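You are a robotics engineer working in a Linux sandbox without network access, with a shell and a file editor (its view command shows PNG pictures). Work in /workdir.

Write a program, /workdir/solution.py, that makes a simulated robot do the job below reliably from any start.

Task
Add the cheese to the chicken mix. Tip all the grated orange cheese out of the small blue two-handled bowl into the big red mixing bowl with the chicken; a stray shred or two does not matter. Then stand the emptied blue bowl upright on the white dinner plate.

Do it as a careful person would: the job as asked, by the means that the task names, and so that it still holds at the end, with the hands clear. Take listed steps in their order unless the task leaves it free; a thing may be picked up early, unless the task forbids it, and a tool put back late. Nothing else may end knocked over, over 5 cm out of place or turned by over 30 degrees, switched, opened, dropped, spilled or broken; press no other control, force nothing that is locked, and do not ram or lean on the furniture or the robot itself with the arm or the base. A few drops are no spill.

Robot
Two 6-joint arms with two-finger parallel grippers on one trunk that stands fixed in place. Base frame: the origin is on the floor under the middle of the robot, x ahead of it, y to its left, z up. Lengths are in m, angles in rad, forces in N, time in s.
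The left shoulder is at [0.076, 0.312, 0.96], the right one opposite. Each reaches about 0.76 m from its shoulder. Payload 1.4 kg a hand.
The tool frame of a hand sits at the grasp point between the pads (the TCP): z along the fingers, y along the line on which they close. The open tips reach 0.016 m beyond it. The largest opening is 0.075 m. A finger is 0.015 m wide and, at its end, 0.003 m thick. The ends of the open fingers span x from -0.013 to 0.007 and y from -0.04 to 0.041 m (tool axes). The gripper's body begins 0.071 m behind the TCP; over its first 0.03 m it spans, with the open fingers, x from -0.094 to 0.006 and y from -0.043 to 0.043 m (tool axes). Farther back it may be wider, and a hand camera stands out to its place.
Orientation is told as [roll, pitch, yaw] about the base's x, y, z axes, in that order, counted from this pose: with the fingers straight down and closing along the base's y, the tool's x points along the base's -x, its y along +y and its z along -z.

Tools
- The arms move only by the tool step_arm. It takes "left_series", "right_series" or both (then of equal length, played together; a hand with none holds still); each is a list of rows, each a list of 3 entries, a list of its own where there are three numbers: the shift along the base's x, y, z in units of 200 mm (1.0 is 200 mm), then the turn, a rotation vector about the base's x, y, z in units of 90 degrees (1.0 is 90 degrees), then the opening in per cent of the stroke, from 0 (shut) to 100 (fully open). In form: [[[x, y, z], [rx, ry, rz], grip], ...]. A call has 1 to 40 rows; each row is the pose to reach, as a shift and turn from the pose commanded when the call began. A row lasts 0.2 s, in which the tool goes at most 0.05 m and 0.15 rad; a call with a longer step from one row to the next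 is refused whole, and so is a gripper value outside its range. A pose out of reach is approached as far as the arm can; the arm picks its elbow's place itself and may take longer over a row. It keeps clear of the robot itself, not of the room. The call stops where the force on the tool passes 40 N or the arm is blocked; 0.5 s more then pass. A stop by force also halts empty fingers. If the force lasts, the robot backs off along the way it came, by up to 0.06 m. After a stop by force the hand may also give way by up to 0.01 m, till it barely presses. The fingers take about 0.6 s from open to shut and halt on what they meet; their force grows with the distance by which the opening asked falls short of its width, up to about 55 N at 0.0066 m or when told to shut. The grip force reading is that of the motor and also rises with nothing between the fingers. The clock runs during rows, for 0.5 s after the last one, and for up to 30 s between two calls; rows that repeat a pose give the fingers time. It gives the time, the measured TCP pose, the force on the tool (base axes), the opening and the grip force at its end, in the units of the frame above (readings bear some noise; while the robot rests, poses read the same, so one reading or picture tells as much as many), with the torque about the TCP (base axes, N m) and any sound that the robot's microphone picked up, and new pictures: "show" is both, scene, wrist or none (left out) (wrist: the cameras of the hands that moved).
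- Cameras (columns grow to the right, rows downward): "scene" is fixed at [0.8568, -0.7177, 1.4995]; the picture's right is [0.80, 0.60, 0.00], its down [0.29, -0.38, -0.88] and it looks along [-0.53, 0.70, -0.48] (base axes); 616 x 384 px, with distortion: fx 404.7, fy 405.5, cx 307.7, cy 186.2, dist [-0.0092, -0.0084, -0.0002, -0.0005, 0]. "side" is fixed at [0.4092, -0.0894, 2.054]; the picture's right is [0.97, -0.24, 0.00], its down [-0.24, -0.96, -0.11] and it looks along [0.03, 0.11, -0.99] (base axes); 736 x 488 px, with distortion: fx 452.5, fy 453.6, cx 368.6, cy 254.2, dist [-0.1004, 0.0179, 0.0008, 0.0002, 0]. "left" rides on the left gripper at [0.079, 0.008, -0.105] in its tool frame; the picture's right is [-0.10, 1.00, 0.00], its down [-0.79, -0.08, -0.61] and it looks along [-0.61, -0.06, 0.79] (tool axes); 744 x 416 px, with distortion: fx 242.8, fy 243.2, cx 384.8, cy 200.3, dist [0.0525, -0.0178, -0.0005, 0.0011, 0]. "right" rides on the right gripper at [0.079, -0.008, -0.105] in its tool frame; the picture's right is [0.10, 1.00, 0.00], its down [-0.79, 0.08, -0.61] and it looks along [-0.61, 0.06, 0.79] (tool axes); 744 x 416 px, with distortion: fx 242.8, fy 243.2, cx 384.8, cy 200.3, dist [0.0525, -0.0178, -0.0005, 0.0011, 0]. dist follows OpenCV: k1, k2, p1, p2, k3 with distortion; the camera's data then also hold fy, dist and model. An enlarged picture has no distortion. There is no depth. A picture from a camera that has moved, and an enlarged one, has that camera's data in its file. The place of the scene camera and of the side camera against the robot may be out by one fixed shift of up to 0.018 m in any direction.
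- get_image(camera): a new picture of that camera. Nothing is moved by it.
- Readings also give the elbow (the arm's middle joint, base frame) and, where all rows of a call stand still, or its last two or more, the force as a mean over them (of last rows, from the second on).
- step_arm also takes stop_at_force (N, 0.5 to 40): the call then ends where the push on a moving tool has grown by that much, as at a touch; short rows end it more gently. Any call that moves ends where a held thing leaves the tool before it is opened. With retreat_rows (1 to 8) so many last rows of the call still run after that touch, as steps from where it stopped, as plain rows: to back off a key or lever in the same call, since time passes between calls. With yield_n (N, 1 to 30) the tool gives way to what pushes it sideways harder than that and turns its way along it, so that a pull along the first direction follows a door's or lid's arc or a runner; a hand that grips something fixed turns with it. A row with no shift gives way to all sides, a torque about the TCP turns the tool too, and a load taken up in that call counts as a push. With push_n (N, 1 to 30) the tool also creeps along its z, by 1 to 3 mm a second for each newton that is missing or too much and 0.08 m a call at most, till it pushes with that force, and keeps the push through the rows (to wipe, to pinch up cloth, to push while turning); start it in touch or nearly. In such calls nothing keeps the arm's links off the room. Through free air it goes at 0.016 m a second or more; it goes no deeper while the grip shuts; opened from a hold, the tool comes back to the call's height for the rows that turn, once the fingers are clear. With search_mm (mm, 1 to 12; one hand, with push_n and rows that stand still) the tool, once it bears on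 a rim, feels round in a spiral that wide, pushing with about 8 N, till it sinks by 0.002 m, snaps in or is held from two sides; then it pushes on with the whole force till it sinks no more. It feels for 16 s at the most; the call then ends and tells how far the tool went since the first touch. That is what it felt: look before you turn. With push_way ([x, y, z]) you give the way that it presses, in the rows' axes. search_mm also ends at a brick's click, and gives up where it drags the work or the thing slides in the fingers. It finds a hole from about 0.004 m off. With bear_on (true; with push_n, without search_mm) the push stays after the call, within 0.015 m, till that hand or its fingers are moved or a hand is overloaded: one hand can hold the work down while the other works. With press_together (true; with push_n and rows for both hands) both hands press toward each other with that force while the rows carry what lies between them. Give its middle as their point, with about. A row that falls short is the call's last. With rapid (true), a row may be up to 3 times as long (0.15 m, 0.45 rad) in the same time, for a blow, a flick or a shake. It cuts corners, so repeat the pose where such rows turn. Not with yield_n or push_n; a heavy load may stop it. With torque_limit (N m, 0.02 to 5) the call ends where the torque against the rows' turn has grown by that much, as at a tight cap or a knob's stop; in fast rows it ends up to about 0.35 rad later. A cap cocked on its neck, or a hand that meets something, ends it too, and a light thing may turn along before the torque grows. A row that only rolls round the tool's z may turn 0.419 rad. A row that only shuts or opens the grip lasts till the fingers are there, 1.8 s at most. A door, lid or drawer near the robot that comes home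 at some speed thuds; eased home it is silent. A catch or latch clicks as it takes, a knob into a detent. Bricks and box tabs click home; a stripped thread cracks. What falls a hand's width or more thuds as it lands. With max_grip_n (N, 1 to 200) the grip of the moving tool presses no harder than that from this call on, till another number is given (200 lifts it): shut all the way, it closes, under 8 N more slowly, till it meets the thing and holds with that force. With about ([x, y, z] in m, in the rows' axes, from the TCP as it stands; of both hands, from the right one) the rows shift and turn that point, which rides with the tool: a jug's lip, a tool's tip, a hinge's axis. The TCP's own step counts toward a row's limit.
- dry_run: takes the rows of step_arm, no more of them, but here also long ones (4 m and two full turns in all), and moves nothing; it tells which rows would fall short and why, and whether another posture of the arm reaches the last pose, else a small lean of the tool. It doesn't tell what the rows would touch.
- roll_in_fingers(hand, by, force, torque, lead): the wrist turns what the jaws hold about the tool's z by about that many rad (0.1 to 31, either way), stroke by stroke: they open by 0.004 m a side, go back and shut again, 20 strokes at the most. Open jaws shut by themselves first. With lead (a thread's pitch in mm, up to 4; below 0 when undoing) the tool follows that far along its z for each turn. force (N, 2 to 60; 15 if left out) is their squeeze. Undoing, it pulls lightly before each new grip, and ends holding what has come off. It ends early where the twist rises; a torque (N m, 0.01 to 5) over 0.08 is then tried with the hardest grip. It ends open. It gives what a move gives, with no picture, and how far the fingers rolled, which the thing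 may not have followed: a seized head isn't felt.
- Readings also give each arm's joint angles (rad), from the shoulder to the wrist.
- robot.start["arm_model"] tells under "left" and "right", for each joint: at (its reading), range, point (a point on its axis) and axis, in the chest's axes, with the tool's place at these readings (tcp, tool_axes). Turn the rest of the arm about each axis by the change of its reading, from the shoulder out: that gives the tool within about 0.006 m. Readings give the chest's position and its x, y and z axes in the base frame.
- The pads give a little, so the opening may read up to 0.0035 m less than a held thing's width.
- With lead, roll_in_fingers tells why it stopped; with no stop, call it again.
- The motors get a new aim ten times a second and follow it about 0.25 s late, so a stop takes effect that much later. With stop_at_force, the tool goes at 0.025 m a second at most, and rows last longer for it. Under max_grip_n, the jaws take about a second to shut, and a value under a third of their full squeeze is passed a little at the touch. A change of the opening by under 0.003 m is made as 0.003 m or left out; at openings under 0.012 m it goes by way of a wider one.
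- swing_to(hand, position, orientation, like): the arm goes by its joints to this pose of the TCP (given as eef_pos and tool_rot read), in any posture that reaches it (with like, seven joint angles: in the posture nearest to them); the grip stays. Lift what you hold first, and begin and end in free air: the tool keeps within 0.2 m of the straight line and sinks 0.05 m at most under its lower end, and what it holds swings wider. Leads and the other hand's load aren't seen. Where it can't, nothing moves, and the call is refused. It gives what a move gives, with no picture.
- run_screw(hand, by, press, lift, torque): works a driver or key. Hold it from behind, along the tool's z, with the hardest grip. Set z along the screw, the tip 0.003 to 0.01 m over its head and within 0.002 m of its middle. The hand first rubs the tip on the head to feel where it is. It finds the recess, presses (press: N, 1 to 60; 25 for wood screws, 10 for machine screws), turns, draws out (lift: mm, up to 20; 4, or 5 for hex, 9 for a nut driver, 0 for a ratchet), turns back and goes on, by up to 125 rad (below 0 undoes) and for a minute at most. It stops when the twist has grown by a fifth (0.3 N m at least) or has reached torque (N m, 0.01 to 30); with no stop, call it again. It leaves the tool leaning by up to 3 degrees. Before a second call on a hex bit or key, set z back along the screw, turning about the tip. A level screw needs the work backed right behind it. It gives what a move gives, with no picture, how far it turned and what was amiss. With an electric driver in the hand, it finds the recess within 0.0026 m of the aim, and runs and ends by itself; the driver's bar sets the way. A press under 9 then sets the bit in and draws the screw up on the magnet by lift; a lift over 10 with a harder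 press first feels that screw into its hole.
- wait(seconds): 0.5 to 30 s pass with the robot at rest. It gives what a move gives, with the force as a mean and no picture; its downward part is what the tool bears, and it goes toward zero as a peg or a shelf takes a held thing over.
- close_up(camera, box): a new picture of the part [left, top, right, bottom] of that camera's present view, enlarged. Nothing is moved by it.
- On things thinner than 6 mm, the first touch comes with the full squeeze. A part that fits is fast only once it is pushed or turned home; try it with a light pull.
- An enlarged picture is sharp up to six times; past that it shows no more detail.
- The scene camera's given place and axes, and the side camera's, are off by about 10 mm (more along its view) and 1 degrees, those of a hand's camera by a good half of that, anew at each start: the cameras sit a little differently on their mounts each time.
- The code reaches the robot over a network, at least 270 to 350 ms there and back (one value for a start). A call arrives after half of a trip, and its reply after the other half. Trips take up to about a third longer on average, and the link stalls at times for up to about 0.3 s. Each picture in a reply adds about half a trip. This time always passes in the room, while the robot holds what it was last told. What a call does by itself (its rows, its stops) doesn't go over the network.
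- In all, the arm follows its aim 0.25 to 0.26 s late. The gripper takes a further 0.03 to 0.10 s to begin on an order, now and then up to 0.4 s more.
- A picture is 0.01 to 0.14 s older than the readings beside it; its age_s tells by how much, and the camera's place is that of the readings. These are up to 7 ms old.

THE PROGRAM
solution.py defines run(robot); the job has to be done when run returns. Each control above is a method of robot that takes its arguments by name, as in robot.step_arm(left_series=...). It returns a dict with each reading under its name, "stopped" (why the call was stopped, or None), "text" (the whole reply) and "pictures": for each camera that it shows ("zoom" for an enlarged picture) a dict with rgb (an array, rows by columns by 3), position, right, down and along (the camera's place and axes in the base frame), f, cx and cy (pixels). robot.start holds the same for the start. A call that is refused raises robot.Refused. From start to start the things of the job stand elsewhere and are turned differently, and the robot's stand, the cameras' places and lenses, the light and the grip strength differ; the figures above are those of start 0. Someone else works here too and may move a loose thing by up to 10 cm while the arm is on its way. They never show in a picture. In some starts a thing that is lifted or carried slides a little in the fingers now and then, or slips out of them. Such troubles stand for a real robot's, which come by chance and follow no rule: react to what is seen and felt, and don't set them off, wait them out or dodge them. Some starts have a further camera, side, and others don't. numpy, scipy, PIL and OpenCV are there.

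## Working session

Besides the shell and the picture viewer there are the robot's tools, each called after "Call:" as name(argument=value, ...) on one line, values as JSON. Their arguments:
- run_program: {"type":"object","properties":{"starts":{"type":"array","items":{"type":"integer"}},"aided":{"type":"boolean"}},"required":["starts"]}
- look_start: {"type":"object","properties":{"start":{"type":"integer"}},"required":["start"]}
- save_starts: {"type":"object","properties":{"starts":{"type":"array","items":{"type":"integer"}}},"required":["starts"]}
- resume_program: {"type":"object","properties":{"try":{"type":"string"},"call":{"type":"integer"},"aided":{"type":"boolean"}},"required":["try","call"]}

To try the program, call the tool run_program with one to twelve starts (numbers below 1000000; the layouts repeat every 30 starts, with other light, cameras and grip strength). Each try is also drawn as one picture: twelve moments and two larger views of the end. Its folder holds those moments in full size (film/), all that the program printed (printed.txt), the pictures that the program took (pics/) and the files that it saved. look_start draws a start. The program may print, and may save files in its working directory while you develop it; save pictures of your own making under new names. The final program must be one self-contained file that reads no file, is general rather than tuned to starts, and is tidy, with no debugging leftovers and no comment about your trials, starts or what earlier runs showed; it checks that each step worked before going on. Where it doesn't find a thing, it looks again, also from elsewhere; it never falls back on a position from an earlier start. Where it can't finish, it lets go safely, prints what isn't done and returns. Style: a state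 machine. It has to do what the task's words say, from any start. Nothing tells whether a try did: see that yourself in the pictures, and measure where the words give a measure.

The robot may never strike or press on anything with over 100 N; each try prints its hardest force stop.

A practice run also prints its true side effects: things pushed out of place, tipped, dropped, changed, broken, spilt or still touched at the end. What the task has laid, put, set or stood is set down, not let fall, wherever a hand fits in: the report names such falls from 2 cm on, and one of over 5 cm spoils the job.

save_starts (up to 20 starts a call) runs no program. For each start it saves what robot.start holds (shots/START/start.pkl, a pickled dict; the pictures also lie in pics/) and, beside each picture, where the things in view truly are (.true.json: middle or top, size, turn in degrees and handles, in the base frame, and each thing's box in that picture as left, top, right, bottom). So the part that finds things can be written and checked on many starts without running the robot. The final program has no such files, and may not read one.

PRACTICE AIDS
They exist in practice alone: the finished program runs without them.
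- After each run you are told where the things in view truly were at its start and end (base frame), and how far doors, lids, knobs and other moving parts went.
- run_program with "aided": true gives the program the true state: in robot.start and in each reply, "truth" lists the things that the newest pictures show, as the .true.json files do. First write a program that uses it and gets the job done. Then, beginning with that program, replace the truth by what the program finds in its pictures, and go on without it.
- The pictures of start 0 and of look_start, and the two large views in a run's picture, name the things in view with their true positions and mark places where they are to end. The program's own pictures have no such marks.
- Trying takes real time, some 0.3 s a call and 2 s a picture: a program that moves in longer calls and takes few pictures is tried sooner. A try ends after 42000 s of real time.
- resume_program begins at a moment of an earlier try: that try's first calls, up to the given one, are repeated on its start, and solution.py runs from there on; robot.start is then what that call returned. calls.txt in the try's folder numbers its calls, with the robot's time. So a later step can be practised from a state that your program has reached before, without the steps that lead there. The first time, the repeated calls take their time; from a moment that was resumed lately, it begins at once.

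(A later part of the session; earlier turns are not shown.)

```bash
cd /workdir; cat dev/vision.py
```

```text
# ---------------------------------------------------------------- vision

COUNTER_Z = 0.91
CIRCLE = np.array([level(a) for a in np.linspace(0, 2 * np.pi, 72, endpoint=False)])
BEARINGS = np.array([level(a)[:2] for a in np.linspace(0, 2 * np.pi, 120, endpoint=False)])


@dataclass
class Shape:
    """A round vessel: rings of (radius, depth under the rim), its mouth's radius, its colour."""
    rings: tuple
    mouth: float
    colour: str

    @property
    def height(self):
        return self.rings[-1][1]


CHEESE_BOWL = Shape(((0.059, 0.0), (0.0565, 0.070), (0.0545, 0.072)), 0.0553, "blue")
MIXING_BOWL = Shape(((0.132, 0.0), (0.1365, 0.004), (0.103, 0.06), (0.093, 0.08), (0.072, 0.1), (0.045, 0.112)), 0.0, "red")
PLATE = Shape(((0.134, 0.0), (0.134, 0.003), (0.07, 0.025)), 0.0, "white")


def upright_on(axis):
    """The least turn that takes the vertical to the axis."""
    normal = np.cross(UP, axis)
    return rot(normal * np.arctan2(np.linalg.norm(normal), axis[2]) / (np.linalg.norm(normal) + 1e-12))


class View:
    """An undistorted picture with its camera, and its colours against the room's grey."""

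    def __init__(self, picture, shift=0.0):
        self.lens = np.array([[picture["f"], 0, picture["cx"]],
                              [0, picture.get("fy", picture["f"]), picture["cy"]], [0, 0, 1]])
        self.position = np.array(picture["position"]) + shift
        self.axes = np.array([picture["right"], picture["down"], picture["along"]])
        rgb = np.asarray(picture["rgb"], np.float32) + 8
        rgb = cv2.undistort(rgb, self.lens, np.array(picture.get("dist", [0.0] * 5)))
        self.valid = cv2.erode(np.uint8(rgb.min(axis=2) >= 7.9), np.ones((9, 9)), borderValue=0) > 0
        logs = np.log(cv2.GaussianBlur(np.maximum(rgb, 8), (0, 0), 0.9))
        light = logs.mean(axis=2)
        red, blue = logs[..., 0] - logs[..., 1], logs[..., 2] - logs[..., 1]
        grey = self.valid & (light > np.percentile(light, 40)) & (light < np.log(245)) & (np.hypot(red, blue) < 0.3)
        if not grey.any():
            grey = self.valid
        self.light, red, blue = (c - np.median(c[grey]) for c in (light, red, blue))
        self.warmth = red - blue
        self.tint = {"blue": np.clip(blue - red, 0, 0.35) * (blue < 0.5),
                     "red": np.clip(red / 3, 0, 0.35) * (blue > -0.2),
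                     "orange": np.clip(-blue / 3, 0, 0.35) * (red > 0.05),
                     "white": np.zeros_like(light)}

    def within(self, origin, axes):
        """The same view, told in another frame."""
        view = copy.copy(self)
        view.position, view.axes = (self.position - origin) @ axes, self.axes @ axes
        return view

    def hide(self, points):
        """Leave out what the convex body with these corners covers."""
        self.valid = self.valid & (cv2.dilate(np.uint8(self.hull(points)), np.ones((7, 7))) == 0)

    def mask(self, colour):
        mask = np.uint8((self.tint[colour] > 0.17) & self.valid)
        return cv2.morphologyEx(cv2.morphologyEx(mask, cv2.MORPH_CLOSE, np.ones((3, 3))), cv2.MORPH_OPEN, np.ones((2, 2)))

    def project(self, points):
        seen = (np.asarray(points) - self.position) @ self.axes.T @ self.lens.T
        return seen[..., :2] / np.maximum(seen[..., 2:], 0.01)

    def ray(self, pixel):
        return unit(self.axes.T @ np.linalg.solve(self.lens, [pixel[0], pixel[1], 1.0]))

    def hull(self, points):
        """Mask of the convex body with these corners."""
        mask = np.zeros(self.valid.shape, np.uint8)
        corners = np.clip(self.project(points), -5000, 5000).astype(np.float32)
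        cv2.fillConvexPoly(mask, np.round(cv2.convexHull(corners)).astype(np.int32), 1)
        return (mask > 0) & self.valid

    def sample(self, image, pixels):
        return cv2.remap(np.float32(image), np.float32(pixels), None, cv2.INTER_LINEAR)

    def slope(self, image, lines, normals):
        """The image's slope along each line of pixels, and across it."""
        dx, dy = (self.sample(cv2.Sobel(np.float32(image), -1, *d) / 8 * self.valid, lines) for d in ((1, 0), (0, 1)))
        return dx * normals[:, :1] + dy * normals[:, 1:], np.abs(dy * normals[:, :1] - dx * normals[:, 1:])


def camera_shift(arm, replies):
    """Where the hand's camera really sits against its open fingertips, in tool axes; None if unclear."""
    tips = np.array([[0.006, side * (arm.opening / 2 + 0.002), 0.016] for side in (-1, 1)])
    position, axes = arm.pose
    views = [View(reply["pictures"][arm.side]) for reply in replies]
    view = views[-1]
    expected = view.project(position + tips @ axes.T)
    across = unit(expected[1] - expected[0])
    found = []
    for side, pixel in zip((-1, 1), expected):
        wedge = np.array([[-2, 0], [-5, 16], [-5, 28], [21, 28], [2, 0]]) @ [side * across, [-across[1], across[0]]]
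        finger = np.zeros((81, 81), np.uint8)
        cv2.fillPoly(finger, [np.round(wedge + 40).astype(np.int32)], 1)
        around = cv2.dilate(finger, np.ones((7, 7))) - finger
        finger[62:] = around[62:] = 0
        kernel = np.float32(around / around.sum() - finger / finger.sum())
        corner = np.round(pixel).astype(int) - 32
        match = sum(cv2.filter2D(v.light, -1, kernel) for v in views)[corner[1]:corner[1] + 65, corner[0]:corner[0] + 65]
        found.append(corner + cv2.minMaxLoc(match)[3])
    fit = least_squares(lambda shift: (view.project(position + (tips - shift) @ axes.T) - found).ravel(), np.zeros(3))
    return fit.x if np.abs(fit.fun).max() < 4 and np.linalg.norm(fit.x) < 0.03 else None


@dataclass
class Body:
    """A vessel's place: its rim's middle and its axis. `support` is the share of its edges seen there."""
    shape: Shape
    centre: np.ndarray
    axis: np.ndarray
    support: float = 0.0

    def ring(self, radius, depth=0.0):
        return self.centre + radius * CIRCLE @ upright_on(self.axis).T - depth * self.axis

    def points(self):
        return np.vstack([self.ring(*ring) for ring in self.shape.rings])

    def moved(self, change):
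        """Shifted by the first three numbers and tilted by the last two."""
        return Body(self.shape, self.centre + change[:3], unit(upright_on(self.axis) @ [change[3], change[4], 1.0]))

    def handles(self, azimuth):
        """The corners of the cheese bowl's two handles, if they point along this azimuth."""
        box = np.array([[x, y, z] for x in (0.059, 0.076) for y in (-0.016, 0.016) for z in (-0.009, -0.019)])
        return [self.centre + box @ (upright_on(self.axis) @ rot(UP * a)).T for a in (azimuth, azimuth + np.pi)]

    def levelled(self, pivot):
        """The place on the counter, once the hand's error of tilt about the pivot is taken
        out. The axis stays as seen: it tells that hand which way is up."""
        arm, rim = self.centre - pivot, COUNTER_Z + self.shape.height
        rows = np.array([[0, 1, 0.0], [-1, 0, 0], [arm[1], -arm[0], 0], [1, 0, 0], [0, 1, 0]])
        misses = np.array([-self.axis[0], -self.axis[1], rim - self.centre[2], 0, 0])
        weights = 1 / np.array([0.03, 0.03, 0.008, 0.06, 0.06])
        turn = np.linalg.lstsq(rows * weights[:, None], misses * weights, rcond=None)[0]
        return Body(self.shape, np.append((pivot + rot(turn) @ arm)[:2], rim), self.axis, self.support)

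    def around(self, view, pixels, doubt):
        """The body moved till its outline runs through most of these pixels."""
        def misfit(change, scale):
            reach = (view.project(self.moved(change).points()) @ BEARINGS.T).max(axis=0)
            gaps = (some @ BEARINGS.T - reach).max(axis=1)
            gaps = np.sign(gaps) * scale * np.sqrt(np.log1p((gaps / scale) ** 2))
            return np.concatenate([gaps * np.sqrt(8 / len(some)), change / doubt])

        some, change = pixels[::1 + len(pixels) // 200], np.zeros(5)
        for scale in (12, 5):
            change = least_squares(misfit, change, args=(scale,), x_scale=doubt, max_nfev=15).x
        return self.moved(change)

    def edges(self, view):
        """Points on the outline and the mouth, their outward normals in the picture, and which is which."""
        loops = [(self.points(), 1)]
        if self.shape.mouth and (view.position - self.centre) @ self.axis > 0.004:
            loops.append((self.ring(self.shape.mouth), -1))
        points, normals, kinds = [], [], []
        for loop, kind in loops:
            pixels = np.float32(np.clip(view.project(loop), -3000, 3000))
            order = cv2.convexHull(pixels, returnPoints=False)[:, 0]
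            sides = pixels[np.roll(order, -1)] - pixels[order]
            lengths = np.linalg.norm(sides, axis=1) + 1e-6
            steps = np.linspace(0, lengths.sum(), int(max(lengths.sum() / 5, 60)), endpoint=False)
            side = np.searchsorted(np.cumsum(lengths), steps, side="right")
            share = 1 - (np.cumsum(lengths)[side] - steps) / lengths[side]
            points.append(loop[order][side] + share[:, None] * (loop[np.roll(order, -1)] - loop[order])[side])
            normals.append(sides[side, ::-1] * [1, -1] / lengths[side, None])
            kinds.append(np.full(len(side), kind))
        return np.vstack(points), np.vstack(normals), np.concatenate(kinds)

    def snapped(self, view, doubt, reaches=(16, 6, 3)):
        """The body moved onto the picture's edges; `doubt` tells how far off it may be."""
        body, change, dice = self, np.zeros(5), np.random.default_rng(0)
        for reach in reaches:
            points, normals, kinds = body.edges(view)
            pixels = view.project(points)
            seen = np.flatnonzero(view.sample(view.valid, pixels[:, None])[:, 0] > 0.99)
            if len(seen) < 25:
                return Body(self.shape, self.centre, self.axis)
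            seen = seen[::1 + len(seen) // 300]
            points, normals, kinds, pixels = points[seen], normals[seen], kinds[seen, None], pixels[seen]
            offsets = np.arange(-reach - 2, reach + 2.1, 0.5)
            lines = pixels[:, None] + offsets[:, None] * normals[:, None]
            light, light_across = view.slope(view.light, lines, normals)
            tint, tint_across = view.slope(view.tint[self.shape.colour], lines, normals)
            strength = (np.maximum(np.where(kinds > 0, np.abs(light), light) - light_across, 0)
                        + np.maximum(-kinds * tint - tint_across, 0))
            peak = (strength >= np.roll(strength, 1, axis=1)) & (strength > np.roll(strength, -1, axis=1))
            peak[:, [0, -1]] = False
            weights = peak * strength**2 / (strength**2 + 0.015**2)
            best = np.argsort(-weights, axis=1)[:, :5]
            gaps, weights = offsets[best], np.take_along_axis(weights, best, axis=1)

            plane = upright_on(body.axis)
            ways = [np.eye(3)[k] for k in range(3)]
            ways += [np.cross(np.cross(body.axis, plane[:, k]), points - body.centre) for k in range(2)]
            gain = np.array([np.sum((view.project(points + 1e-4 * way) - pixels) * normals, axis=1) / 1e-4 for way in ways]).T
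            worth, firm = 40 / len(points), np.diag(doubt**-2.0)
            spread = np.linalg.inv(gain.T @ gain / len(points) * 12 / reach**2 + firm)
            steps = dice.multivariate_normal(np.zeros(5), spread, 60 if reach > 3 else 2)
            steps[0] = 0
            for width in (max(reach / 4, 1.0), max(reach / 6, 1.0), max(reach / 8, 1.0), 1.2, 1.0, 1.0, 1.0):
                match = weights * np.exp(-0.5 * ((gaps - (steps @ gain.T)[..., None]) / (1.3 * width)) ** 2)
                gap, match = gaps[np.arange(len(gaps)), match.argmax(axis=2)], match.max(axis=2)
                pull = match * worth / width**2
                steps = np.linalg.solve(np.einsum("sn,ni,nj->sij", pull, gain, gain) + firm,
                                        ((pull * gap) @ gain - firm @ change)[..., None])[..., 0]
            winner = np.argmax(1.7 * worth * match.sum(axis=1) - 0.5 * np.sum(((change + steps) / doubt) ** 2, axis=1))
            body, change = body.moved(steps[winner]), change + steps[winner]
            body.support = float(match[winner].mean())
        return body


def doubts(shift, tilt):
    return np.array([shift] * 3 + [tilt] * 2)


def blobs(view, mask):
    """For each patch of the mask: its middle, its area and its outline within the picture."""
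    inside = cv2.erode(np.uint8(view.valid), np.ones((5, 5))) > 0
    for outline in cv2.findContours(mask, cv2.RETR_EXTERNAL, cv2.CHAIN_APPROX_NONE)[0]:
        moments = cv2.moments(cv2.convexHull(outline))
        pixels = outline[:, 0]
        pixels = pixels[inside[pixels[:, 1], pixels[:, 0]]]
        if cv2.contourArea(outline) > 200 and len(pixels) > 30:
            yield np.array([moments["m10"], moments["m01"]]) / moments["m00"], moments["m00"], np.float64(pixels)


def standing(view, shape):
    """Vessels of this shape and colour that stand on the counter."""
    found = []
    for middle, area, pixels in blobs(view, view.mask(shape.colour)):
        ray = view.ray(middle)
        if ray[2] > -0.15:
            continue
        centre = view.position + ray * (COUNTER_Z + 0.6 * shape.height - view.position[2]) / ray[2]
        guess = Body(shape, centre + 0.4 * shape.height * UP, UP)
        if 0.3 < area / max(view.hull(guess.points()).sum(), 1) < 2.2:
            found.append(guess.around(view, pixels, doubts(0.04, 0.04)).snapped(view, doubts(0.02, 0.05), (10, 4, 3)))
    return found


def near(view, guess, doubt):
    """The vessel that covers most of the guess's outline, or None."""
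    inside = view.hull(guess.points())
    count, labels = cv2.connectedComponents(view.mask(guess.shape.colour))
    shares = np.bincount(labels[inside], minlength=count)
    shares[0] = 0
    if shares.max() < 0.15 * max(inside.sum(), 500):
        return None
    patches = [pixels for _, _, pixels in blobs(view, np.uint8(shares > 0.1 * shares.max())[labels])]
    if not patches:
        return None
    fits = [body.snapped(view, doubt) for body in (guess, guess.around(view, np.vstack(patches), doubt * [1, 1, 1, 0.4, 0.4]))]
    return max(fits, key=lambda body: body.support)


def plates(view):
    """Plates on the counter: rings of edges in a top view, white within."""
    cell, rim = 0.004, COUNTER_Z + PLATE.height
    grid = np.stack(np.meshgrid(np.arange(0.15, 1.0, cell), np.arange(-0.5, 0.85, cell), [rim]), axis=-1)[:, :, 0]
    pixels = view.project(grid)
    seen = cv2.erode(view.sample(view.valid, pixels), np.ones((5, 5))) > 0.99
    light = cv2.GaussianBlur(view.sample(view.light, pixels), (0, 0), 0.7)
    edge = (cv2.Sobel(light, -1, 1, 0) + 1j * cv2.Sobel(light, -1, 0, 1)) / 8
    edge = seen * edge**2 / (np.abs(edge) ** 2 + 0.012**2)
    white = np.float32(seen & (light > -0.35) & (view.sample(sum(view.tint.values()), pixels) < 0.2))
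    span = np.arange(-42, 43) * cell
    offset = span + 1j * span[:, None]
    disc = np.float32(np.abs(offset) < 0.11)
    whiteness = cv2.filter2D(white, -1, disc) / (cv2.filter2D(np.float32(seen), -1, disc) + 0.1 * disc.sum())
    votes = []
    for radius in np.arange(0.118, 0.155, 0.008):
        ring = np.exp(-0.5 * ((np.abs(offset) - radius) / 0.005) ** 2 + 2j * np.angle(offset))
        ring /= np.abs(ring).sum()
        votes.append(sum(cv2.filter2D(np.float32(part(edge)), -1, np.float32(part(ring))) for part in (np.real, np.imag)))
    votes, found = np.max(votes, axis=0) * (whiteness > 0.5), []
    for _ in range(3):
        best = grid[np.unravel_index(votes.argmax(), votes.shape)]
        if votes.max() > 0.08:
            plate = Body(PLATE, best, UP).snapped(view, doubts(0.025, 0.05))
            brim = view.hull(plate.ring(0.125)) & ~view.hull(plate.ring(0.095))
            if brim.any() and np.mean(sum(view.tint.values())[brim] > 0.2) < 0.25:
                found.append(plate)
        votes[np.linalg.norm(grid - best, axis=2) < 0.05] = 0
    return found


HANDLE_AZIMUTHS = rad(np.arange(0, 180, 5))


def handle_votes(view, bowl):
    """For each azimuth: how blue the picture is where the handles would stand out."""
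    free = cv2.dilate(np.uint8(view.hull(bowl.points())), np.ones((3, 3))) == 0
    blueness = (np.minimum(view.tint["blue"], 0.26) - 0.13) * free
    scale = np.sum((bowl.centre - view.position) ** 2)
    return np.array([scale * sum(blueness[view.hull(box)].sum() for box in bowl.handles(a)) for a in HANDLE_AZIMUTHS])


def sighting(view, shape, pivot):
    """The best vessel of this shape that stands upright within the arms' range, or None."""
    found = plates(view) if shape is PLATE else standing(view, shape)
    found = [body for body in found
             if body.support > (0.8 if shape is PLATE else 0.45) and body.axis[2] > 0.96
             and abs(body.centre[2] - COUNTER_Z - shape.height) < 0.02 + 0.13 * np.linalg.norm(body.centre - pivot)
             and 0.25 < body.centre[0] < 0.88 and abs(body.centre[1]) < 0.7]
    return max(found, key=lambda body: body.support, default=None)
```

```bash
cd /workdir; sed -n 1,420p dev/task.py
```

```text
# ---------------------------------------------------------------- the bowl in a hand

WALL_RADIUS = 0.0565
PINCH_DEPTH, LEAST_DEPTH = 0.03, 0.01
LEAN, LOOKING_LEAN, TAKING_LEAN, LEAST_LEAN = rad([45, 35, 48, 22])
FULL_WEIGHT, EMPTY_WEIGHT = 6.3, 4.2
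RIM_OVER_PLATE = 0.056
CARRY_Z = 1.15
SLANT = 0.6
HAND_CORNERS = np.array([[x, y, z] for x in (-0.094, 0.1) for y in (-0.05, 0.05) for z in (-0.071, -0.14)]
                        + [[-0.044, y, z] for y in (-0.05, 0.05) for z in (-0.18, -0.25)])
FINGER_CORNERS = np.array([[0, 0, 0.02]] + [[-0.047, y, z] for y in (-0.05, 0.05) for z in (-0.071, -0.14)])


@dataclass
class Hold:
    """The bowl against a hand that has its right wall: the rim's middle and the
    bowl's frame (ahead, left, axis), both in tool axes."""
    centre: np.ndarray
    frame: np.ndarray

    @property
    def depth(self):
        return self.centre @ self.frame[:, 2]

    @property
    def lean(self):
        return np.arctan2(-self.frame[0, 2], -self.frame[2, 2])

    @property
    def firm(self):
        return self.depth > LEAST_DEPTH and self.lean > LEAST_LEAN

    def pose(self, centre, frame):
        """The tool pose that gives the bowl this place."""
        axes = frame @ self.frame.T
        return centre - axes @ self.centre, axes

    def bowl(self, position, axes):
        return Body(CHEESE_BOWL, position + axes @ self.centre, axes @ self.frame[:, 2])


def pinch(lean, depth, back=0.0):
    """The hold with the TCP this far under the rim. Over the rim it lies on a slant
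    behind its place on the wall, and by `back` farther."""
    frame = tool_axes(0, lean).T
    return Hold(frame @ [back + SLANT * max(-depth, 0) - 0.008, WALL_RADIUS, depth], frame)


def frame_of(axis, heading):
    return upright_on(axis) @ rot(UP * heading)


def apart(a, b):
    return np.linalg.norm((a.centre - b.centre)[:2])


def azimuth_of(arm, point):
    return np.arctan2(*(point - arm.base)[1::-1])


def take_hold(arm, hold):
    arm.held, arm.load_at = hold, hold.centre - 0.04 * hold.frame[:, 2]


def carry(arm, *places, **options):
    """Move the held bowl through these places, each a rim's middle and a frame."""
    arm.move(*(arm.held.pose(*place) for place in places), **{"step": 0.02, "turn": 0.06, **options})


def inspect_hold(arm):
    """See that the bowl is still in the fingers, and where it sits now. Gives the view past it."""
    view = arm.look()
    if not arm.holding:
        raise Upset("the bowl is no longer in the fingers")
    (position, axes), hold = arm.pose, arm.held
    guess = Body(CHEESE_BOWL, hold.centre @ hold.frame, UP)
    seen = near(view.within(position, axes @ hold.frame), guess, np.array([0.01, 0.002, 0.01, 0.12, 0.025]))
    if seen is not None and seen.support > 0.4:
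        take_hold(arm, Hold(hold.frame @ seen.centre, hold.frame @ upright_on(seen.axis)))
    view.hide(arm.held.bowl(position, axes).points())
    view.hide(position + FINGER_CORNERS @ axes.T)
    return view


def ease(arm, poses, mixing):
    """How well these poses suit the joints and how clear of the mixing bowl the first one is; 0 if they won't do."""
    slack = min(arm.slack(arm.solve(*pose)) for pose in poses)
    corners = poses[0][0] + HAND_CORNERS @ poses[0][1].T - mixing.centre
    room = np.maximum(np.hypot(*corners[:, :2].T) - MIXING_BOWL.rings[1][0], corners[:, 2]).min()
    return 3 * min(slack, 0.3) + 15 * min(room, 0.06) if slack > 0 and room > 0.01 else 0


def easiest_grip(arm, centre, mixing, handles):
    """The heading and lean for taking a bowl that stands here with its handles along this azimuth."""
    choices = []
    for turn in rad(np.arange(-55, 56, 5)):
        heading = azimuth_of(arm, centre) + turn
        gap = abs(wrap(heading - np.pi / 2 - handles, np.pi))
        for lean in rad([38, 45, 52, 57]):
            poses = [pinch(lean, depth).pose(centre, frame_of(UP, heading)) for depth in (PINCH_DEPTH, -0.005, -0.045)]
            merit = ease(arm, poses, mixing)
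            if merit and gap > rad(40):
                choices.append((merit + 2 * min(gap, rad(65)) - 0.3 * abs(turn) - 12 * (lean - LEAN) ** 2, heading, lean))
    if not choices:
        raise Upset("the blue bowl is out of reach")
    return max(choices)[1:]


def stand_on(arm, plate, mixing):
    """The held bowl's place on the plate: in the middle or, where the arm does not
    reach that, a little short of it and leaning back."""
    azimuth, turns = azimuth_of(arm, plate.centre), rad(np.arange(-40, 41, 5))
    for strain in np.linspace(0, 1, 6):
        centre = plate.centre + RIM_OVER_PLATE * plate.axis - 0.035 * strain * level(azimuth)
        frames = [frame_of(plate.axis, azimuth + turn) @ rot([0, -rad(10) * strain, 0]) for turn in turns]
        merits = np.array([ease(arm, [arm.held.pose(centre + 0.015 * UP, frame)], mixing) for frame in frames])
        if merits.any():
            break
    return centre, frames[np.argmax(merits - 0.15 * np.abs(turns))]


def above(arm, centre, height):
    """The point at this height on the way down. Far out the way slants, so as to need no more reach than its end."""
    slant = np.interp(np.linalg.norm(centre - arm.base), (0.4, 0.52), (0, SLANT))
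    return centre + height * UP - slant * (height - 0.015) * level(azimuth_of(arm, centre))


def sight_bowl(arm, guess, shift, tilt):
    """The bowl as this hand's camera sees it now, which must be about where it was."""
    seen = near(arm.look(), guess, doubts(shift, tilt))
    if seen is None or seen.support < 0.35 or np.linalg.norm(seen.centre - guess.centre) > 3 * shift:
        raise Upset("the bowl is not where it was")
    return seen


def grasp(arm, bowl, heading, lean):
    """Close in on the bowl's wall from above, looking at each stage, and pinch it."""
    def go(depth, **options):
        arm.move(pinch(lean, depth).pose(bowl.centre, frame), **options)

    frame = frame_of(bowl.axis, heading)
    arm.grip = 50
    go(-0.045, step=0.02)
    for stage in (-0.04, -0.003):
        for _ in range(3):
            go(stage, step=0.008, keep_trim=True)
            arm.settle()
            before, bowl = bowl, sight_bowl(arm, bowl, 0.012, 0.04)
            if abs((bowl.centre - before.centre) @ frame[:, 1]) < 0.005:
                break
            if stage > -0.02:
                go(-0.03, step=0.008, keep_trim=True)
        else:
            raise Upset("the fingers do not come to lie about the wall")
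    arm.set_grip(20)
    go(PINCH_DEPTH, step=0.005, keep_trim=True)
    arm.set_grip(0)
    take_hold(arm, pinch(lean, PINCH_DEPTH))
    inspect_hold(arm)
    if arm.opening > 0.016 or arm.held.depth < PINCH_DEPTH / 2:
        arm.held = None
        raise Upset("the fingers have not got the wall well")


def let_go(arm):
    """Open the fingers part way and draw them back along their length."""
    arm.held = None
    arm.set_grip(45)
    position, axes = arm.pose
    arm.move((position - 0.075 * axes[:, 2], axes), step=0.008, load=0.0)


def set_down(arm, centre, frame):
    """Lower the held bowl to this place till the support bears it, and let go."""
    carry(arm, (above(arm, centre, 0.025), frame), step=0.012)
    arm.settle(0.003)
    for under in (0.004, 0.014, 0.024, 0.034):
        carry(arm, (centre - under * UP, frame), step=0.004, keep_trim=True)
        arm.stay(5, load=0.0)
        if arm.felt_load() < 1.5:
            return let_go(arm)
    raise Upset("nothing bears the bowl")


# ---------------------------------------------------------------- pouring

# Tilt; how far the lip lies behind the bowl's left side; the hand's heading against
# the arm's azimuth (all in degrees); the lip's height.
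POUR = np.array([[0, 55, -25, CARRY_Z], [35, 55, -20, 1.135], [50, 55, -12, 1.12], [65, 50, 0, 1.1],
                 [80, 35, 15, 1.085], [95, 15, 45, 1.08], [110, 0, 72, 1.08], [120, -5, 85, 1.085],
                 [130, -10, 92, 1.09], [140, -15, 100, 1.095]])
THROW = 0.02
MOST_SHORTFALL = 0.1


def tilted(heading, behind, tilt):
    """The frame of a bowl tilted toward its left side or so much behind it, and the way to its lip."""
    lip = level(rad(90 + behind))
    frame = rot(UP * heading) @ rot(np.cross(UP, lip) * rad(tilt))
    return frame, frame @ lip


def tilt_of(arm):
    return np.degrees(np.arccos(arm.held.bowl(*arm.pose).axis[2]))


def pour_posture(arm, mixing, tilt):
    """The posture that pours at this tilt as near the mixing bowl's middle as the arm
    reaches, and by how much it falls short."""
    behind, heading, height = (np.interp(tilt, POUR[:, 0], column) for column in POUR.T[1:])
    azimuth = azimuth_of(arm, mixing.centre)
    frame, lip = tilted(azimuth + rad(heading), behind, tilt)
    centre = np.append((mixing.centre - THROW * frame[:, 2])[:2], height) - WALL_RADIUS * lip
    for short in np.arange(0, 0.4, 0.005):
        posture = arm.solve(*arm.held.pose(centre - short * level(azimuth), frame))
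        if posture[2] > 0.6:
            break
    return posture, short


def steepest_tilt(arm, mixing):
    return max((tilt for tilt in range(110, 139, 2) if arm.slack(pour_posture(arm, mixing, tilt)[0]) > 0), default=110)


def tip_over(arm, mixing):
    """Tilt the bowl about its lip as far as the wrist goes. It is one call, because
    the arm sags too far on the way to be let rest there."""
    tilts = np.interp(np.arange(1, 37), (0, 11, 36), (0, 55, steepest_tilt(arm, mixing)))
    arm.follow([pour_posture(arm, mixing, tilt)[0] for tilt in tilts],
               load=np.interp(tilts, (90, 120), (arm.load, EMPTY_WEIGHT)))


def shake_and_right(arm, mixing, shakes):
    """Shake the tilted bowl so many times along its axis, and turn it upright again."""
    tilt = min(tilt_of(arm), steepest_tilt(arm, mixing))
    position, axes = arm.place(pour_posture(arm, mixing, tilt)[0])
    way = 0.02 * unit(axes @ arm.held.frame[:, 2] * [1, 1, 0])
    arm.follow([arm.solve(position + sign * way, axes) for sign in (1, -1) * shakes]
               + [pour_posture(arm, mixing, each)[0] for each in np.linspace(tilt, 10, 2 + int(tilt / 5))])


def cheese_in(watcher, bowl):
    """How much cheese the watcher's camera sees in the bowl's mouth, in square metres; None if unclear."""
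    view = watcher.look()
    seen = near(view, bowl, doubts(0.025, 0.08))
    if seen is None:
        return None
    pixels = view.project(seen.points())
    box = np.clip(np.concatenate([pixels.min(axis=0) - 30, pixels.max(axis=0) + 30]), 0, view.valid.shape[::-1] * 2)
    view = View(watcher.robot.close_up(camera=watcher.side, box=[int(edge) for edge in box])["pictures"]["zoom"],
                watcher.pose[1] @ watcher.camera_shift)
    seen = near(view, seen, doubts(0.01, 0.08))
    if seen is None or seen.support < 0.3:
        return None
    pixel = np.linalg.norm(seen.centre - view.position) / view.lens[0, 0]
    return ((view.warmth > 0.3) & view.hull(seen.ring(0.053))).sum() * pixel**2


# ---------------------------------------------------------------- the job

# The right hand's TCP, heading and lean; the left hand's are their mirror images.
LOOKOUTS = (((0.30, -0.33, 1.17), 0, 38), ((0.28, -0.42, 1.2), 25, 35), ((0.30, -0.24, 1.2), -15, 35))
SHOWING = np.array([0.47, -0.06, 1.15]), tilted(rad(30), 20, 76)[0]
WATCHING = [(np.array([0.29, y, 1.235]), tool_axes(rad(heading), rad(53))) for y, heading in ((0.086, -40), (0.14, -48))]
MEETING = np.array([0.27, 0.0, 1.12])
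MEETING_AXIS = rot([0, rad(-25), 0]) @ UP
STRAY_CHEESE = 1e-4
MOST_TIPS = 3
OFF_PLATE, OFF_UPRIGHT = 0.045, rad(8)
MOST_VISITS = 6


class Job:
    """The state machine. Each state is a method that returns the next state's name."""

    def __init__(self, robot):
        self.robot = robot
        self.right, self.left = self.arms = Arm(robot, "right"), Arm(robot, "left")
        self.bowl = self.mixing = self.plate = self.handles = None
        self.stand = None  # where the hand that has the bowl can put it down
        self.tips = self.plate_looks = 0
        self.emptied = self.placed = False

    def run(self):
        state, visits = "prepare", Counter()
        while state != "end":
            visits[state] += 1
            if state != "carry_on" and visits[state] > MOST_VISITS:
                state = "give_up"
            try:
                state = getattr(self, state)()
            except (Upset, self.robot.Refused) as trouble:
                print(f"{state}: {trouble}")
                state = "end" if state == "give_up" else "recover"
        if not self.emptied:
            print("Not done: the blue bowl was not seen empty.")
        if not self.placed:
            print("Not done: the blue bowl was not seen standing on the plate.")

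    # -- helpers

    @property
    def poured(self):
        return self.emptied or self.tips >= MOST_TIPS

    def holder(self):
        return next((arm for arm in self.arms if arm.holding), None)

    def to_lookout(self, arm, number=0):
        (x, y, z), heading, lean = LOOKOUTS[number]
        pose = np.array([x, y * arm.sign, z]), tool_axes(rad(heading) * arm.sign, rad(lean))
        if np.linalg.norm(arm.place(arm.goal)[0] - pose[0]) > 0.001:
            arm.move(pose)

    def locate(self, shape, *arms):
        """Find a thing on the counter with these hands' cameras, from one lookout after
        another, and else with the fixed ones. Gives its place, the thing as seen, and the view."""
        for number in range(len(LOOKOUTS)):
            for arm in arms:
                self.to_lookout(arm, number)
                view = arm.look()
                seen = sighting(view, shape, arm.pose[0])
                if seen is not None:
                    return seen.levelled(arm.pose[0]), seen, view
        for camera in sorted({"scene", "side"} & set(self.robot.start["pictures"])):
            view = View(self.robot.get_image(camera=camera)["pictures"][camera])
            seen = sighting(view, shape, view.position)
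            if seen is not None:
                return Body(shape, np.append(seen.centre[:2], COUNTER_Z + shape.height), UP), seen, view
        raise Upset(f"no {shape.colour} dish is to be seen")

    def mixing_bowl_moved(self):
        """Look at the mixing bowl again with the left hand, and tell whether it has moved."""
        seen = sighting(self.left.look(), MIXING_BOWL, self.left.pose[0])
        if seen is None:
            return False
        seen = seen.levelled(self.left.pose[0])
        moved = apart(seen, self.mixing) > 0.03
        self.mixing = seen if moved else Body(MIXING_BOWL, (seen.centre + self.mixing.centre) / 2, UP)
        return moved

    def aim_at(self, plate):
        """Make this plate's middle the place for the bowl in the left hand."""
        self.plate, self.stand = plate, stand_on(self.left, plate, self.mixing)

    def hover(self, arm):
        """Bring the bowl over its stand from above, and give the view from there."""
        centre, frame = self.stand
        carry(arm, (above(arm, centre, 0.13), frame), (above(arm, centre, 0.06), frame))
        return inspect_hold(arm)

    # -- states

    def prepare(self):
        """Raise both hands over the counter's edge and find how their cameras sit."""
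        for arm in self.arms:
            _, y, z = arm.pose[0]
            arm.move(([0.24, y, max(z, 1.0) - 0.01], tool_axes(0, rad(10))),
                     ([0.26, -0.33 * arm.sign, 1.06], tool_axes(0, rad(38))))
            self.to_lookout(arm)
            arm.look()
            shift = camera_shift(arm, [self.robot.start, arm.reply])
            arm.camera_shift = np.zeros(3) if shift is None else shift
        return "find"

    def find(self):
        """Find the plate, both bowls, and how the blue one's handles lie."""
        self.plate = self.plate or self.locate(PLATE, self.left, self.right)[0]
        self.mixing = self.locate(MIXING_BOWL, *self.arms)[0]
        self.bowl, seen, view = self.locate(CHEESE_BOWL, *self.arms)
        self.handles = handle_votes(view, seen)
        return "pick"

    def pick(self):
        """Look at the blue bowl from nearby, take it by its wall and lift it."""
        arm = self.left if self.poured and self.bowl.centre[1] > 0 else self.right
        looked_along = None
        for _ in range(4):
            heading, lean = easiest_grip(arm, self.bowl.centre, self.mixing, HANDLE_AZIMUTHS[self.handles.argmax()])
            if looked_along is not None and abs(heading - looked_along) < rad(20):
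                break
            arm.move(pinch(LOOKING_LEAN, -0.08, 0.07).pose(self.bowl.centre, frame_of(UP, heading)))
            view = arm.look()
            seen = sighting(view, CHEESE_BOWL, arm.pose[0])
            if seen is None:
                return "find"
            before, self.bowl = self.bowl, seen.levelled(arm.pose[0])
            moved = apart(before, self.bowl) > 0.04
            self.handles = handle_votes(view, seen) + (0 if moved else self.handles)
            looked_along = None if moved else heading
        grasp(arm, seen, heading, lean)
        position, axes = arm.place(arm.goal)
        self.stand = position + axes @ arm.held.centre, axes @ arm.held.frame
        arm.move((position + 0.03 * UP, axes), step=0.004, load=EMPTY_WEIGHT if self.tips else FULL_WEIGHT)
        arm.move((above(arm, position, 0.12), axes), step=0.012)
        arm.load = (arm.load + arm.felt_load()) / 2
        return "carry_on"

    def carry_on(self):
        """Check the hold and choose what is next for the bowl."""
        if self.right.holding and self.left.holding:
            return "withdraw"
        arm = self.holder()
        if arm is None:
            raise Upset("no hand has the bowl")
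        inspect_hold(arm)
        if arm is self.left:
            return "seek_plate"
        if not arm.held.firm:
            return "set_back"
        return "hand_over" if self.poured else "pour"

    def set_back(self):
        """Stand the bowl down, to grip it anew."""
        arm = self.holder()
        self.hover(arm)
        set_down(arm, *self.stand)
```

```bash
cd /workdir; sed -n '421,$p' dev/task.py; cat dev/harness.py
```

```text
        self.to_lookout(arm)
        return "find"

    def pour(self):
        """Bring the bowl up to the mixing bowl, tip it out there and shake it."""
        arm = self.right
        self.to_lookout(self.left)
        self.mixing_bowl_moved()
        position, axes = arm.place(arm.goal)
        over = arm.place(pour_posture(arm, self.mixing, 0)[0])
        arm.move((np.append(position[:2], over[0][2]) - 0.02 * level(azimuth_of(arm, position)), axes), over,
                 step=0.02, turn=0.06)
        inspect_hold(arm)
        if not arm.held.firm or self.mixing_bowl_moved():
            return "carry_on"
        if pour_posture(arm, self.mixing, 70)[1] > MOST_SHORTFALL:
            raise Upset("the mixing bowl is out of reach")
        try:
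            tip_over(arm, self.mixing)
        except Upset as trouble:
            if not arm.holding:
                raise
            print(f"pour: {trouble}")
        tipped = tilt_of(arm) > 100
        self.tips += tipped
        shake_and_right(arm, self.mixing, 10 if tipped else 0)
        return "inspect" if tipped else "carry_on"

    def inspect(self):
        """Show the bowl's inside to the left hand's camera."""
        inspect_hold(self.right)
        carry(self.right, SHOWING, turn=0.08)
        for pose in WATCHING:
            self.left.move(pose)
            left_over = cheese_in(self.left, self.right.held.bowl(*self.right.pose))
            if left_over is not None:
                self.emptied = left_over < STRAY_CHEESE
                break
        self.to_lookout(self.left)
        return "carry_on"

    def hand_over(self):
        """Hold the emptied bowl out, and take its opposite wall with the left hand."""
        giver, taker, heading = self.right, self.left, np.pi / 2
        self.to_lookout(taker)
        frame = frame_of(MEETING_AXIS, heading)
        carry(giver, (np.append(MEETING[:2] + [0.06, 0], CARRY_Z), frame_of(MEETING_AXIS, rad(60))), (MEETING, frame))
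        inspect_hold(giver)
        carry(giver, (MEETING, frame))
        giver.settle(0.004)
        bowl = giver.held.bowl(*giver.pose)
        taker.grip = 50
        taker.move(pinch(TAKING_LEAN, -0.08, 0.025).pose(bowl.centre, frame_of(bowl.axis, -heading)))
        grasp(taker, sight_bowl(taker, bowl, 0.02, 0.06), -heading, TAKING_LEAN)
        return "withdraw"

    def withdraw(self):
        """Pass the weight to the left hand and draw the right one away."""
        self.aim_at(self.plate)
        for share in (0.5, 1.0):
            self.left.stay(3, load=share * EMPTY_WEIGHT)
            self.right.stay(3, load=(1 - share) * EMPTY_WEIGHT)
        let_go(self.right)
        self.to_lookout(self.right)
        return "carry_on"

    def seek_plate(self):
        """Carry the bowl to where the left hand sees the whole plate past it."""
        arm = self.left
        self.plate_looks += 1
        for turn in rad([0, 15, -15]):
            azimuth = azimuth_of(arm, self.plate.centre) + turn
            lookout = np.append((arm.base + 0.3 * level(azimuth + rad(22)))[:2], CARRY_Z + 0.02)
            carry(arm, (lookout, frame_of(UP, azimuth + rad(25))))
            seen = sighting(inspect_hold(arm), PLATE, arm.pose[0])
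            if seen is not None:
                self.aim_at(seen.levelled(arm.pose[0]))
                return "place"
        self.aim_at(self.locate(PLATE, self.right)[0])
        return "place"

    def place(self):
        """See that the plate is still under the bowl, and stand the bowl in its middle."""
        arm = self.left
        seen = self.plate.snapped(self.hover(arm), doubts(0.012, 0.03), (24, 10, 4, 3))
        if seen.support > 0.7 and apart(seen, self.plate) < 0.04:
            self.aim_at(seen)
        elif self.plate_looks < 3:
            return "seek_plate"
        set_down(arm, *self.stand)
        self.plate_looks = 0
        return "check"

    def check(self):
        """See that the bowl stands upright in the plate's middle."""
        _, bowl, view = self.locate(CHEESE_BOWL, self.left, self.right)
        view.hide(bowl.points())
        plate = self.plate = sighting(view, PLATE, view.position) or self.plate
        half = CHEESE_BOWL.height / 2
        ray = bowl.centre - half * bowl.axis - view.position
        target = plate.centre + (RIM_OVER_PLATE - half) * plate.axis - view.position
        offset = np.linalg.norm(ray * (target @ plate.axis) / (ray @ plate.axis) - target)
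        self.placed = offset < OFF_PLATE and bowl.axis @ plate.axis > np.cos(OFF_UPRIGHT)
        return "end" if self.placed else "find"

    def recover(self):
        """After an upset: draw empty hands back to their lookouts and go on from what is left."""
        for arm in reversed(self.arms):
            if arm.holding:
                continue
            arm.held, arm.load = None, 0.0
            if np.linalg.norm(arm.pose[0][:2] - np.array(LOOKOUTS[0][0][:2]) * [1, arm.sign]) > 0.1:
                with suppress(Upset):
                    let_go(arm)
            self.to_lookout(arm)
        return "find" if self.holder() is None else "carry_on"

    def give_up(self):
        """Stand the bowl down if a hand has it, and draw back."""
        if self.right.holding and self.left.holding:
            self.withdraw()
        if self.holder() is not None:
            self.set_back()
        return "end"


def run(robot):
    Job(robot).run()


# ---- development harness
import pickle, sys, traceback
np.set_printoptions(precision=4,suppress=True,linewidth=190)
import builtins
_lines=[]
def print(*a,**k):
    t=' '.join(str(x) for x in a); _lines.append(t)
    if not t.startswith(('  ','==')) or t.startswith(('   !!','   **')): builtins.print(t[:160])
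class Spy:
    def __init__(s,robot):
        s.r=robot; s.start=robot.start; s.Refused=robot.Refused; s.log=[('start',None,robot.start)]; s.last=robot.start; s.truth={}; s.upd(robot.start); s.n=0; s.notes=[]
    def upd(s,r):
        for t in r.get('truth') or []:
            o=s.truth.get(t['name'])
            if o and t['name']!='cheese bowl' and 'centre' in t and np.linalg.norm(np.array(o['centre'])-t['centre'])>0.008: print('   ** moved',s.n,t['name'],mm(o['centre']),mm(t['centre']))
            s.truth[t['name']]=t
    def __getattr__(s,name):
        def f(**kw):
            r=getattr(s.r,name)(**kw); s.n+=1; s.log.append((name,kw,r)); s.upd(r)
            if 'time_s' in r: s.last=r
            far=[v for k,v in r.items() if 'reach' in k or 'sound' in k or 'hear' in k]
            if r.get('stopped') or far: print('   !!',s.n,name,r.get('stopped'),far)
            return r
        return f
    def save(s): open('detail.txt','w').write('\n'.join(_lines)+'\n'); pickle.dump(s.log,open('log.pkl','wb')); pickle.dump(s.notes,open('notes.pkl','wb'))
S=None
NAMES={'blue':'cheese bowl','red':'mixing bowl','white':'dinner plate'}
def mm(v): return np.round(np.asarray(v)*1000).astype(int)
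def err(b):
    if b is None: return 'None'
    t=S.truth.get(NAMES[b.shape.colour])
    return '%s at %s ax %s sup %.2f'%(b.shape.colour,mm(b.centre),np.round(np.degrees(b.axis[:2])),b.support)+(' err %s'%mm(b.centre-b.shape.height/2*b.axis-np.array(t['centre'])) if t else '')
def spy(owner,name,show):
    g=globals() if owner is None else None
    f=g[name] if g else getattr(owner,name)
    def w(*a,**k):
        r=f(*a,**k); print('  ',S.n,name,show(r,*a,**k)); return r
    if g: g[name]=w
    else: setattr(owner,name,w)
def hold_text(r,arm):
    h=arm.held; p,R=arm.pose; t=S.truth.get('cheese bowl')
    n=h.frame[:,2]; o='%s c %s depth %.0f lean %.0f side %.0f open %.1f W %.1f/%.1f'%(arm.side[0],mm(h.centre@h.frame),1000*h.depth,np.degrees(np.arctan2(-n[0],-n[2])),np.degrees(n[1]),1000*arm.opening,arm.felt_load(),arm.load)
    if t: o+=' err %s tilt %s'%(mm(p+R@(h.centre-0.036*n)-np.array(t['centre'])),t['tilt'])
    return o
spy(None,'sight_bowl',lambda r,arm,*a:arm.side[0]+' '+err(r)+' miss %s'%mm(arm.pose[0]-arm.place(arm.goal)[0]))
spy(None,'sighting',lambda r,*a:err(r))
spy(None,'inspect_hold',hold_text)
spy(None,'cheese_in',lambda r,*a:r)
spy(None,'camera_shift',lambda r,*a:None if r is None else mm(r))
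spy(None,'steepest_tilt',lambda r,arm,m:'%d short %s'%(r,[round(pour_posture(arm,m,t)[1],3) for t in (50,70,90)]))
spy(None,'easiest_grip',lambda r,arm,c,m,h:(None if r is None else np.degrees(r).round(),'az %.0f'%np.degrees(azimuth_of(arm,c)),None if h is None else 'handles %.0f'%np.degrees(h),(S.truth.get('cheese bowl',{}).get('yaw',0)+90)%180))
spy(Job,'locate',lambda r,*a:err(r[0]))
spy(Job,'mixing_bowl_moved',lambda r,j:(r,err(j.mixing)))
spy(Job,'aim_at',lambda r,j,p:err(p)+' stand %s %s'%(mm(j.stand[0]),np.round(j.stand[1][:,0],2)))
spy(None,'tilt_of',lambda r,a:'%.0f'%r)
spy(Arm,'stay',lambda r,a,*b,**k:'%s W %.1f/%.1f z %.3f'%(a.side[0],a.felt_load(),a.load,a.pose[0][2])) if 0 else None
_let=let_go
def let_go(arm):
    print('  ',S.n,'let_go',arm.side[0],'W %.1f'%arm.felt_load(),'miss',mm(arm.pose[0]-arm.place(arm.goal)[0])); _let(arm)
for _n in 'prepare find pick carry_on set_back pour inspect hand_over withdraw seek_plate place check recover give_up'.split():
    def _w(f,n):
        def w(self):
            print('==',S.n,n,'t %.0f'%S.last['time_s']); S.notes.append((S.n,n)); return f(self)
        return w
    setattr(Job,_n,_w(getattr(Job,_n),_n))
def run(robot):
    global S
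    S=Spy(robot)
    try: Job(S).run()
    except Exception: traceback.print_exc(file=sys.stdout)
    finally: S.save()
    print('states',' '.join(n for _,n in S.notes if n!='carry_on'))
```

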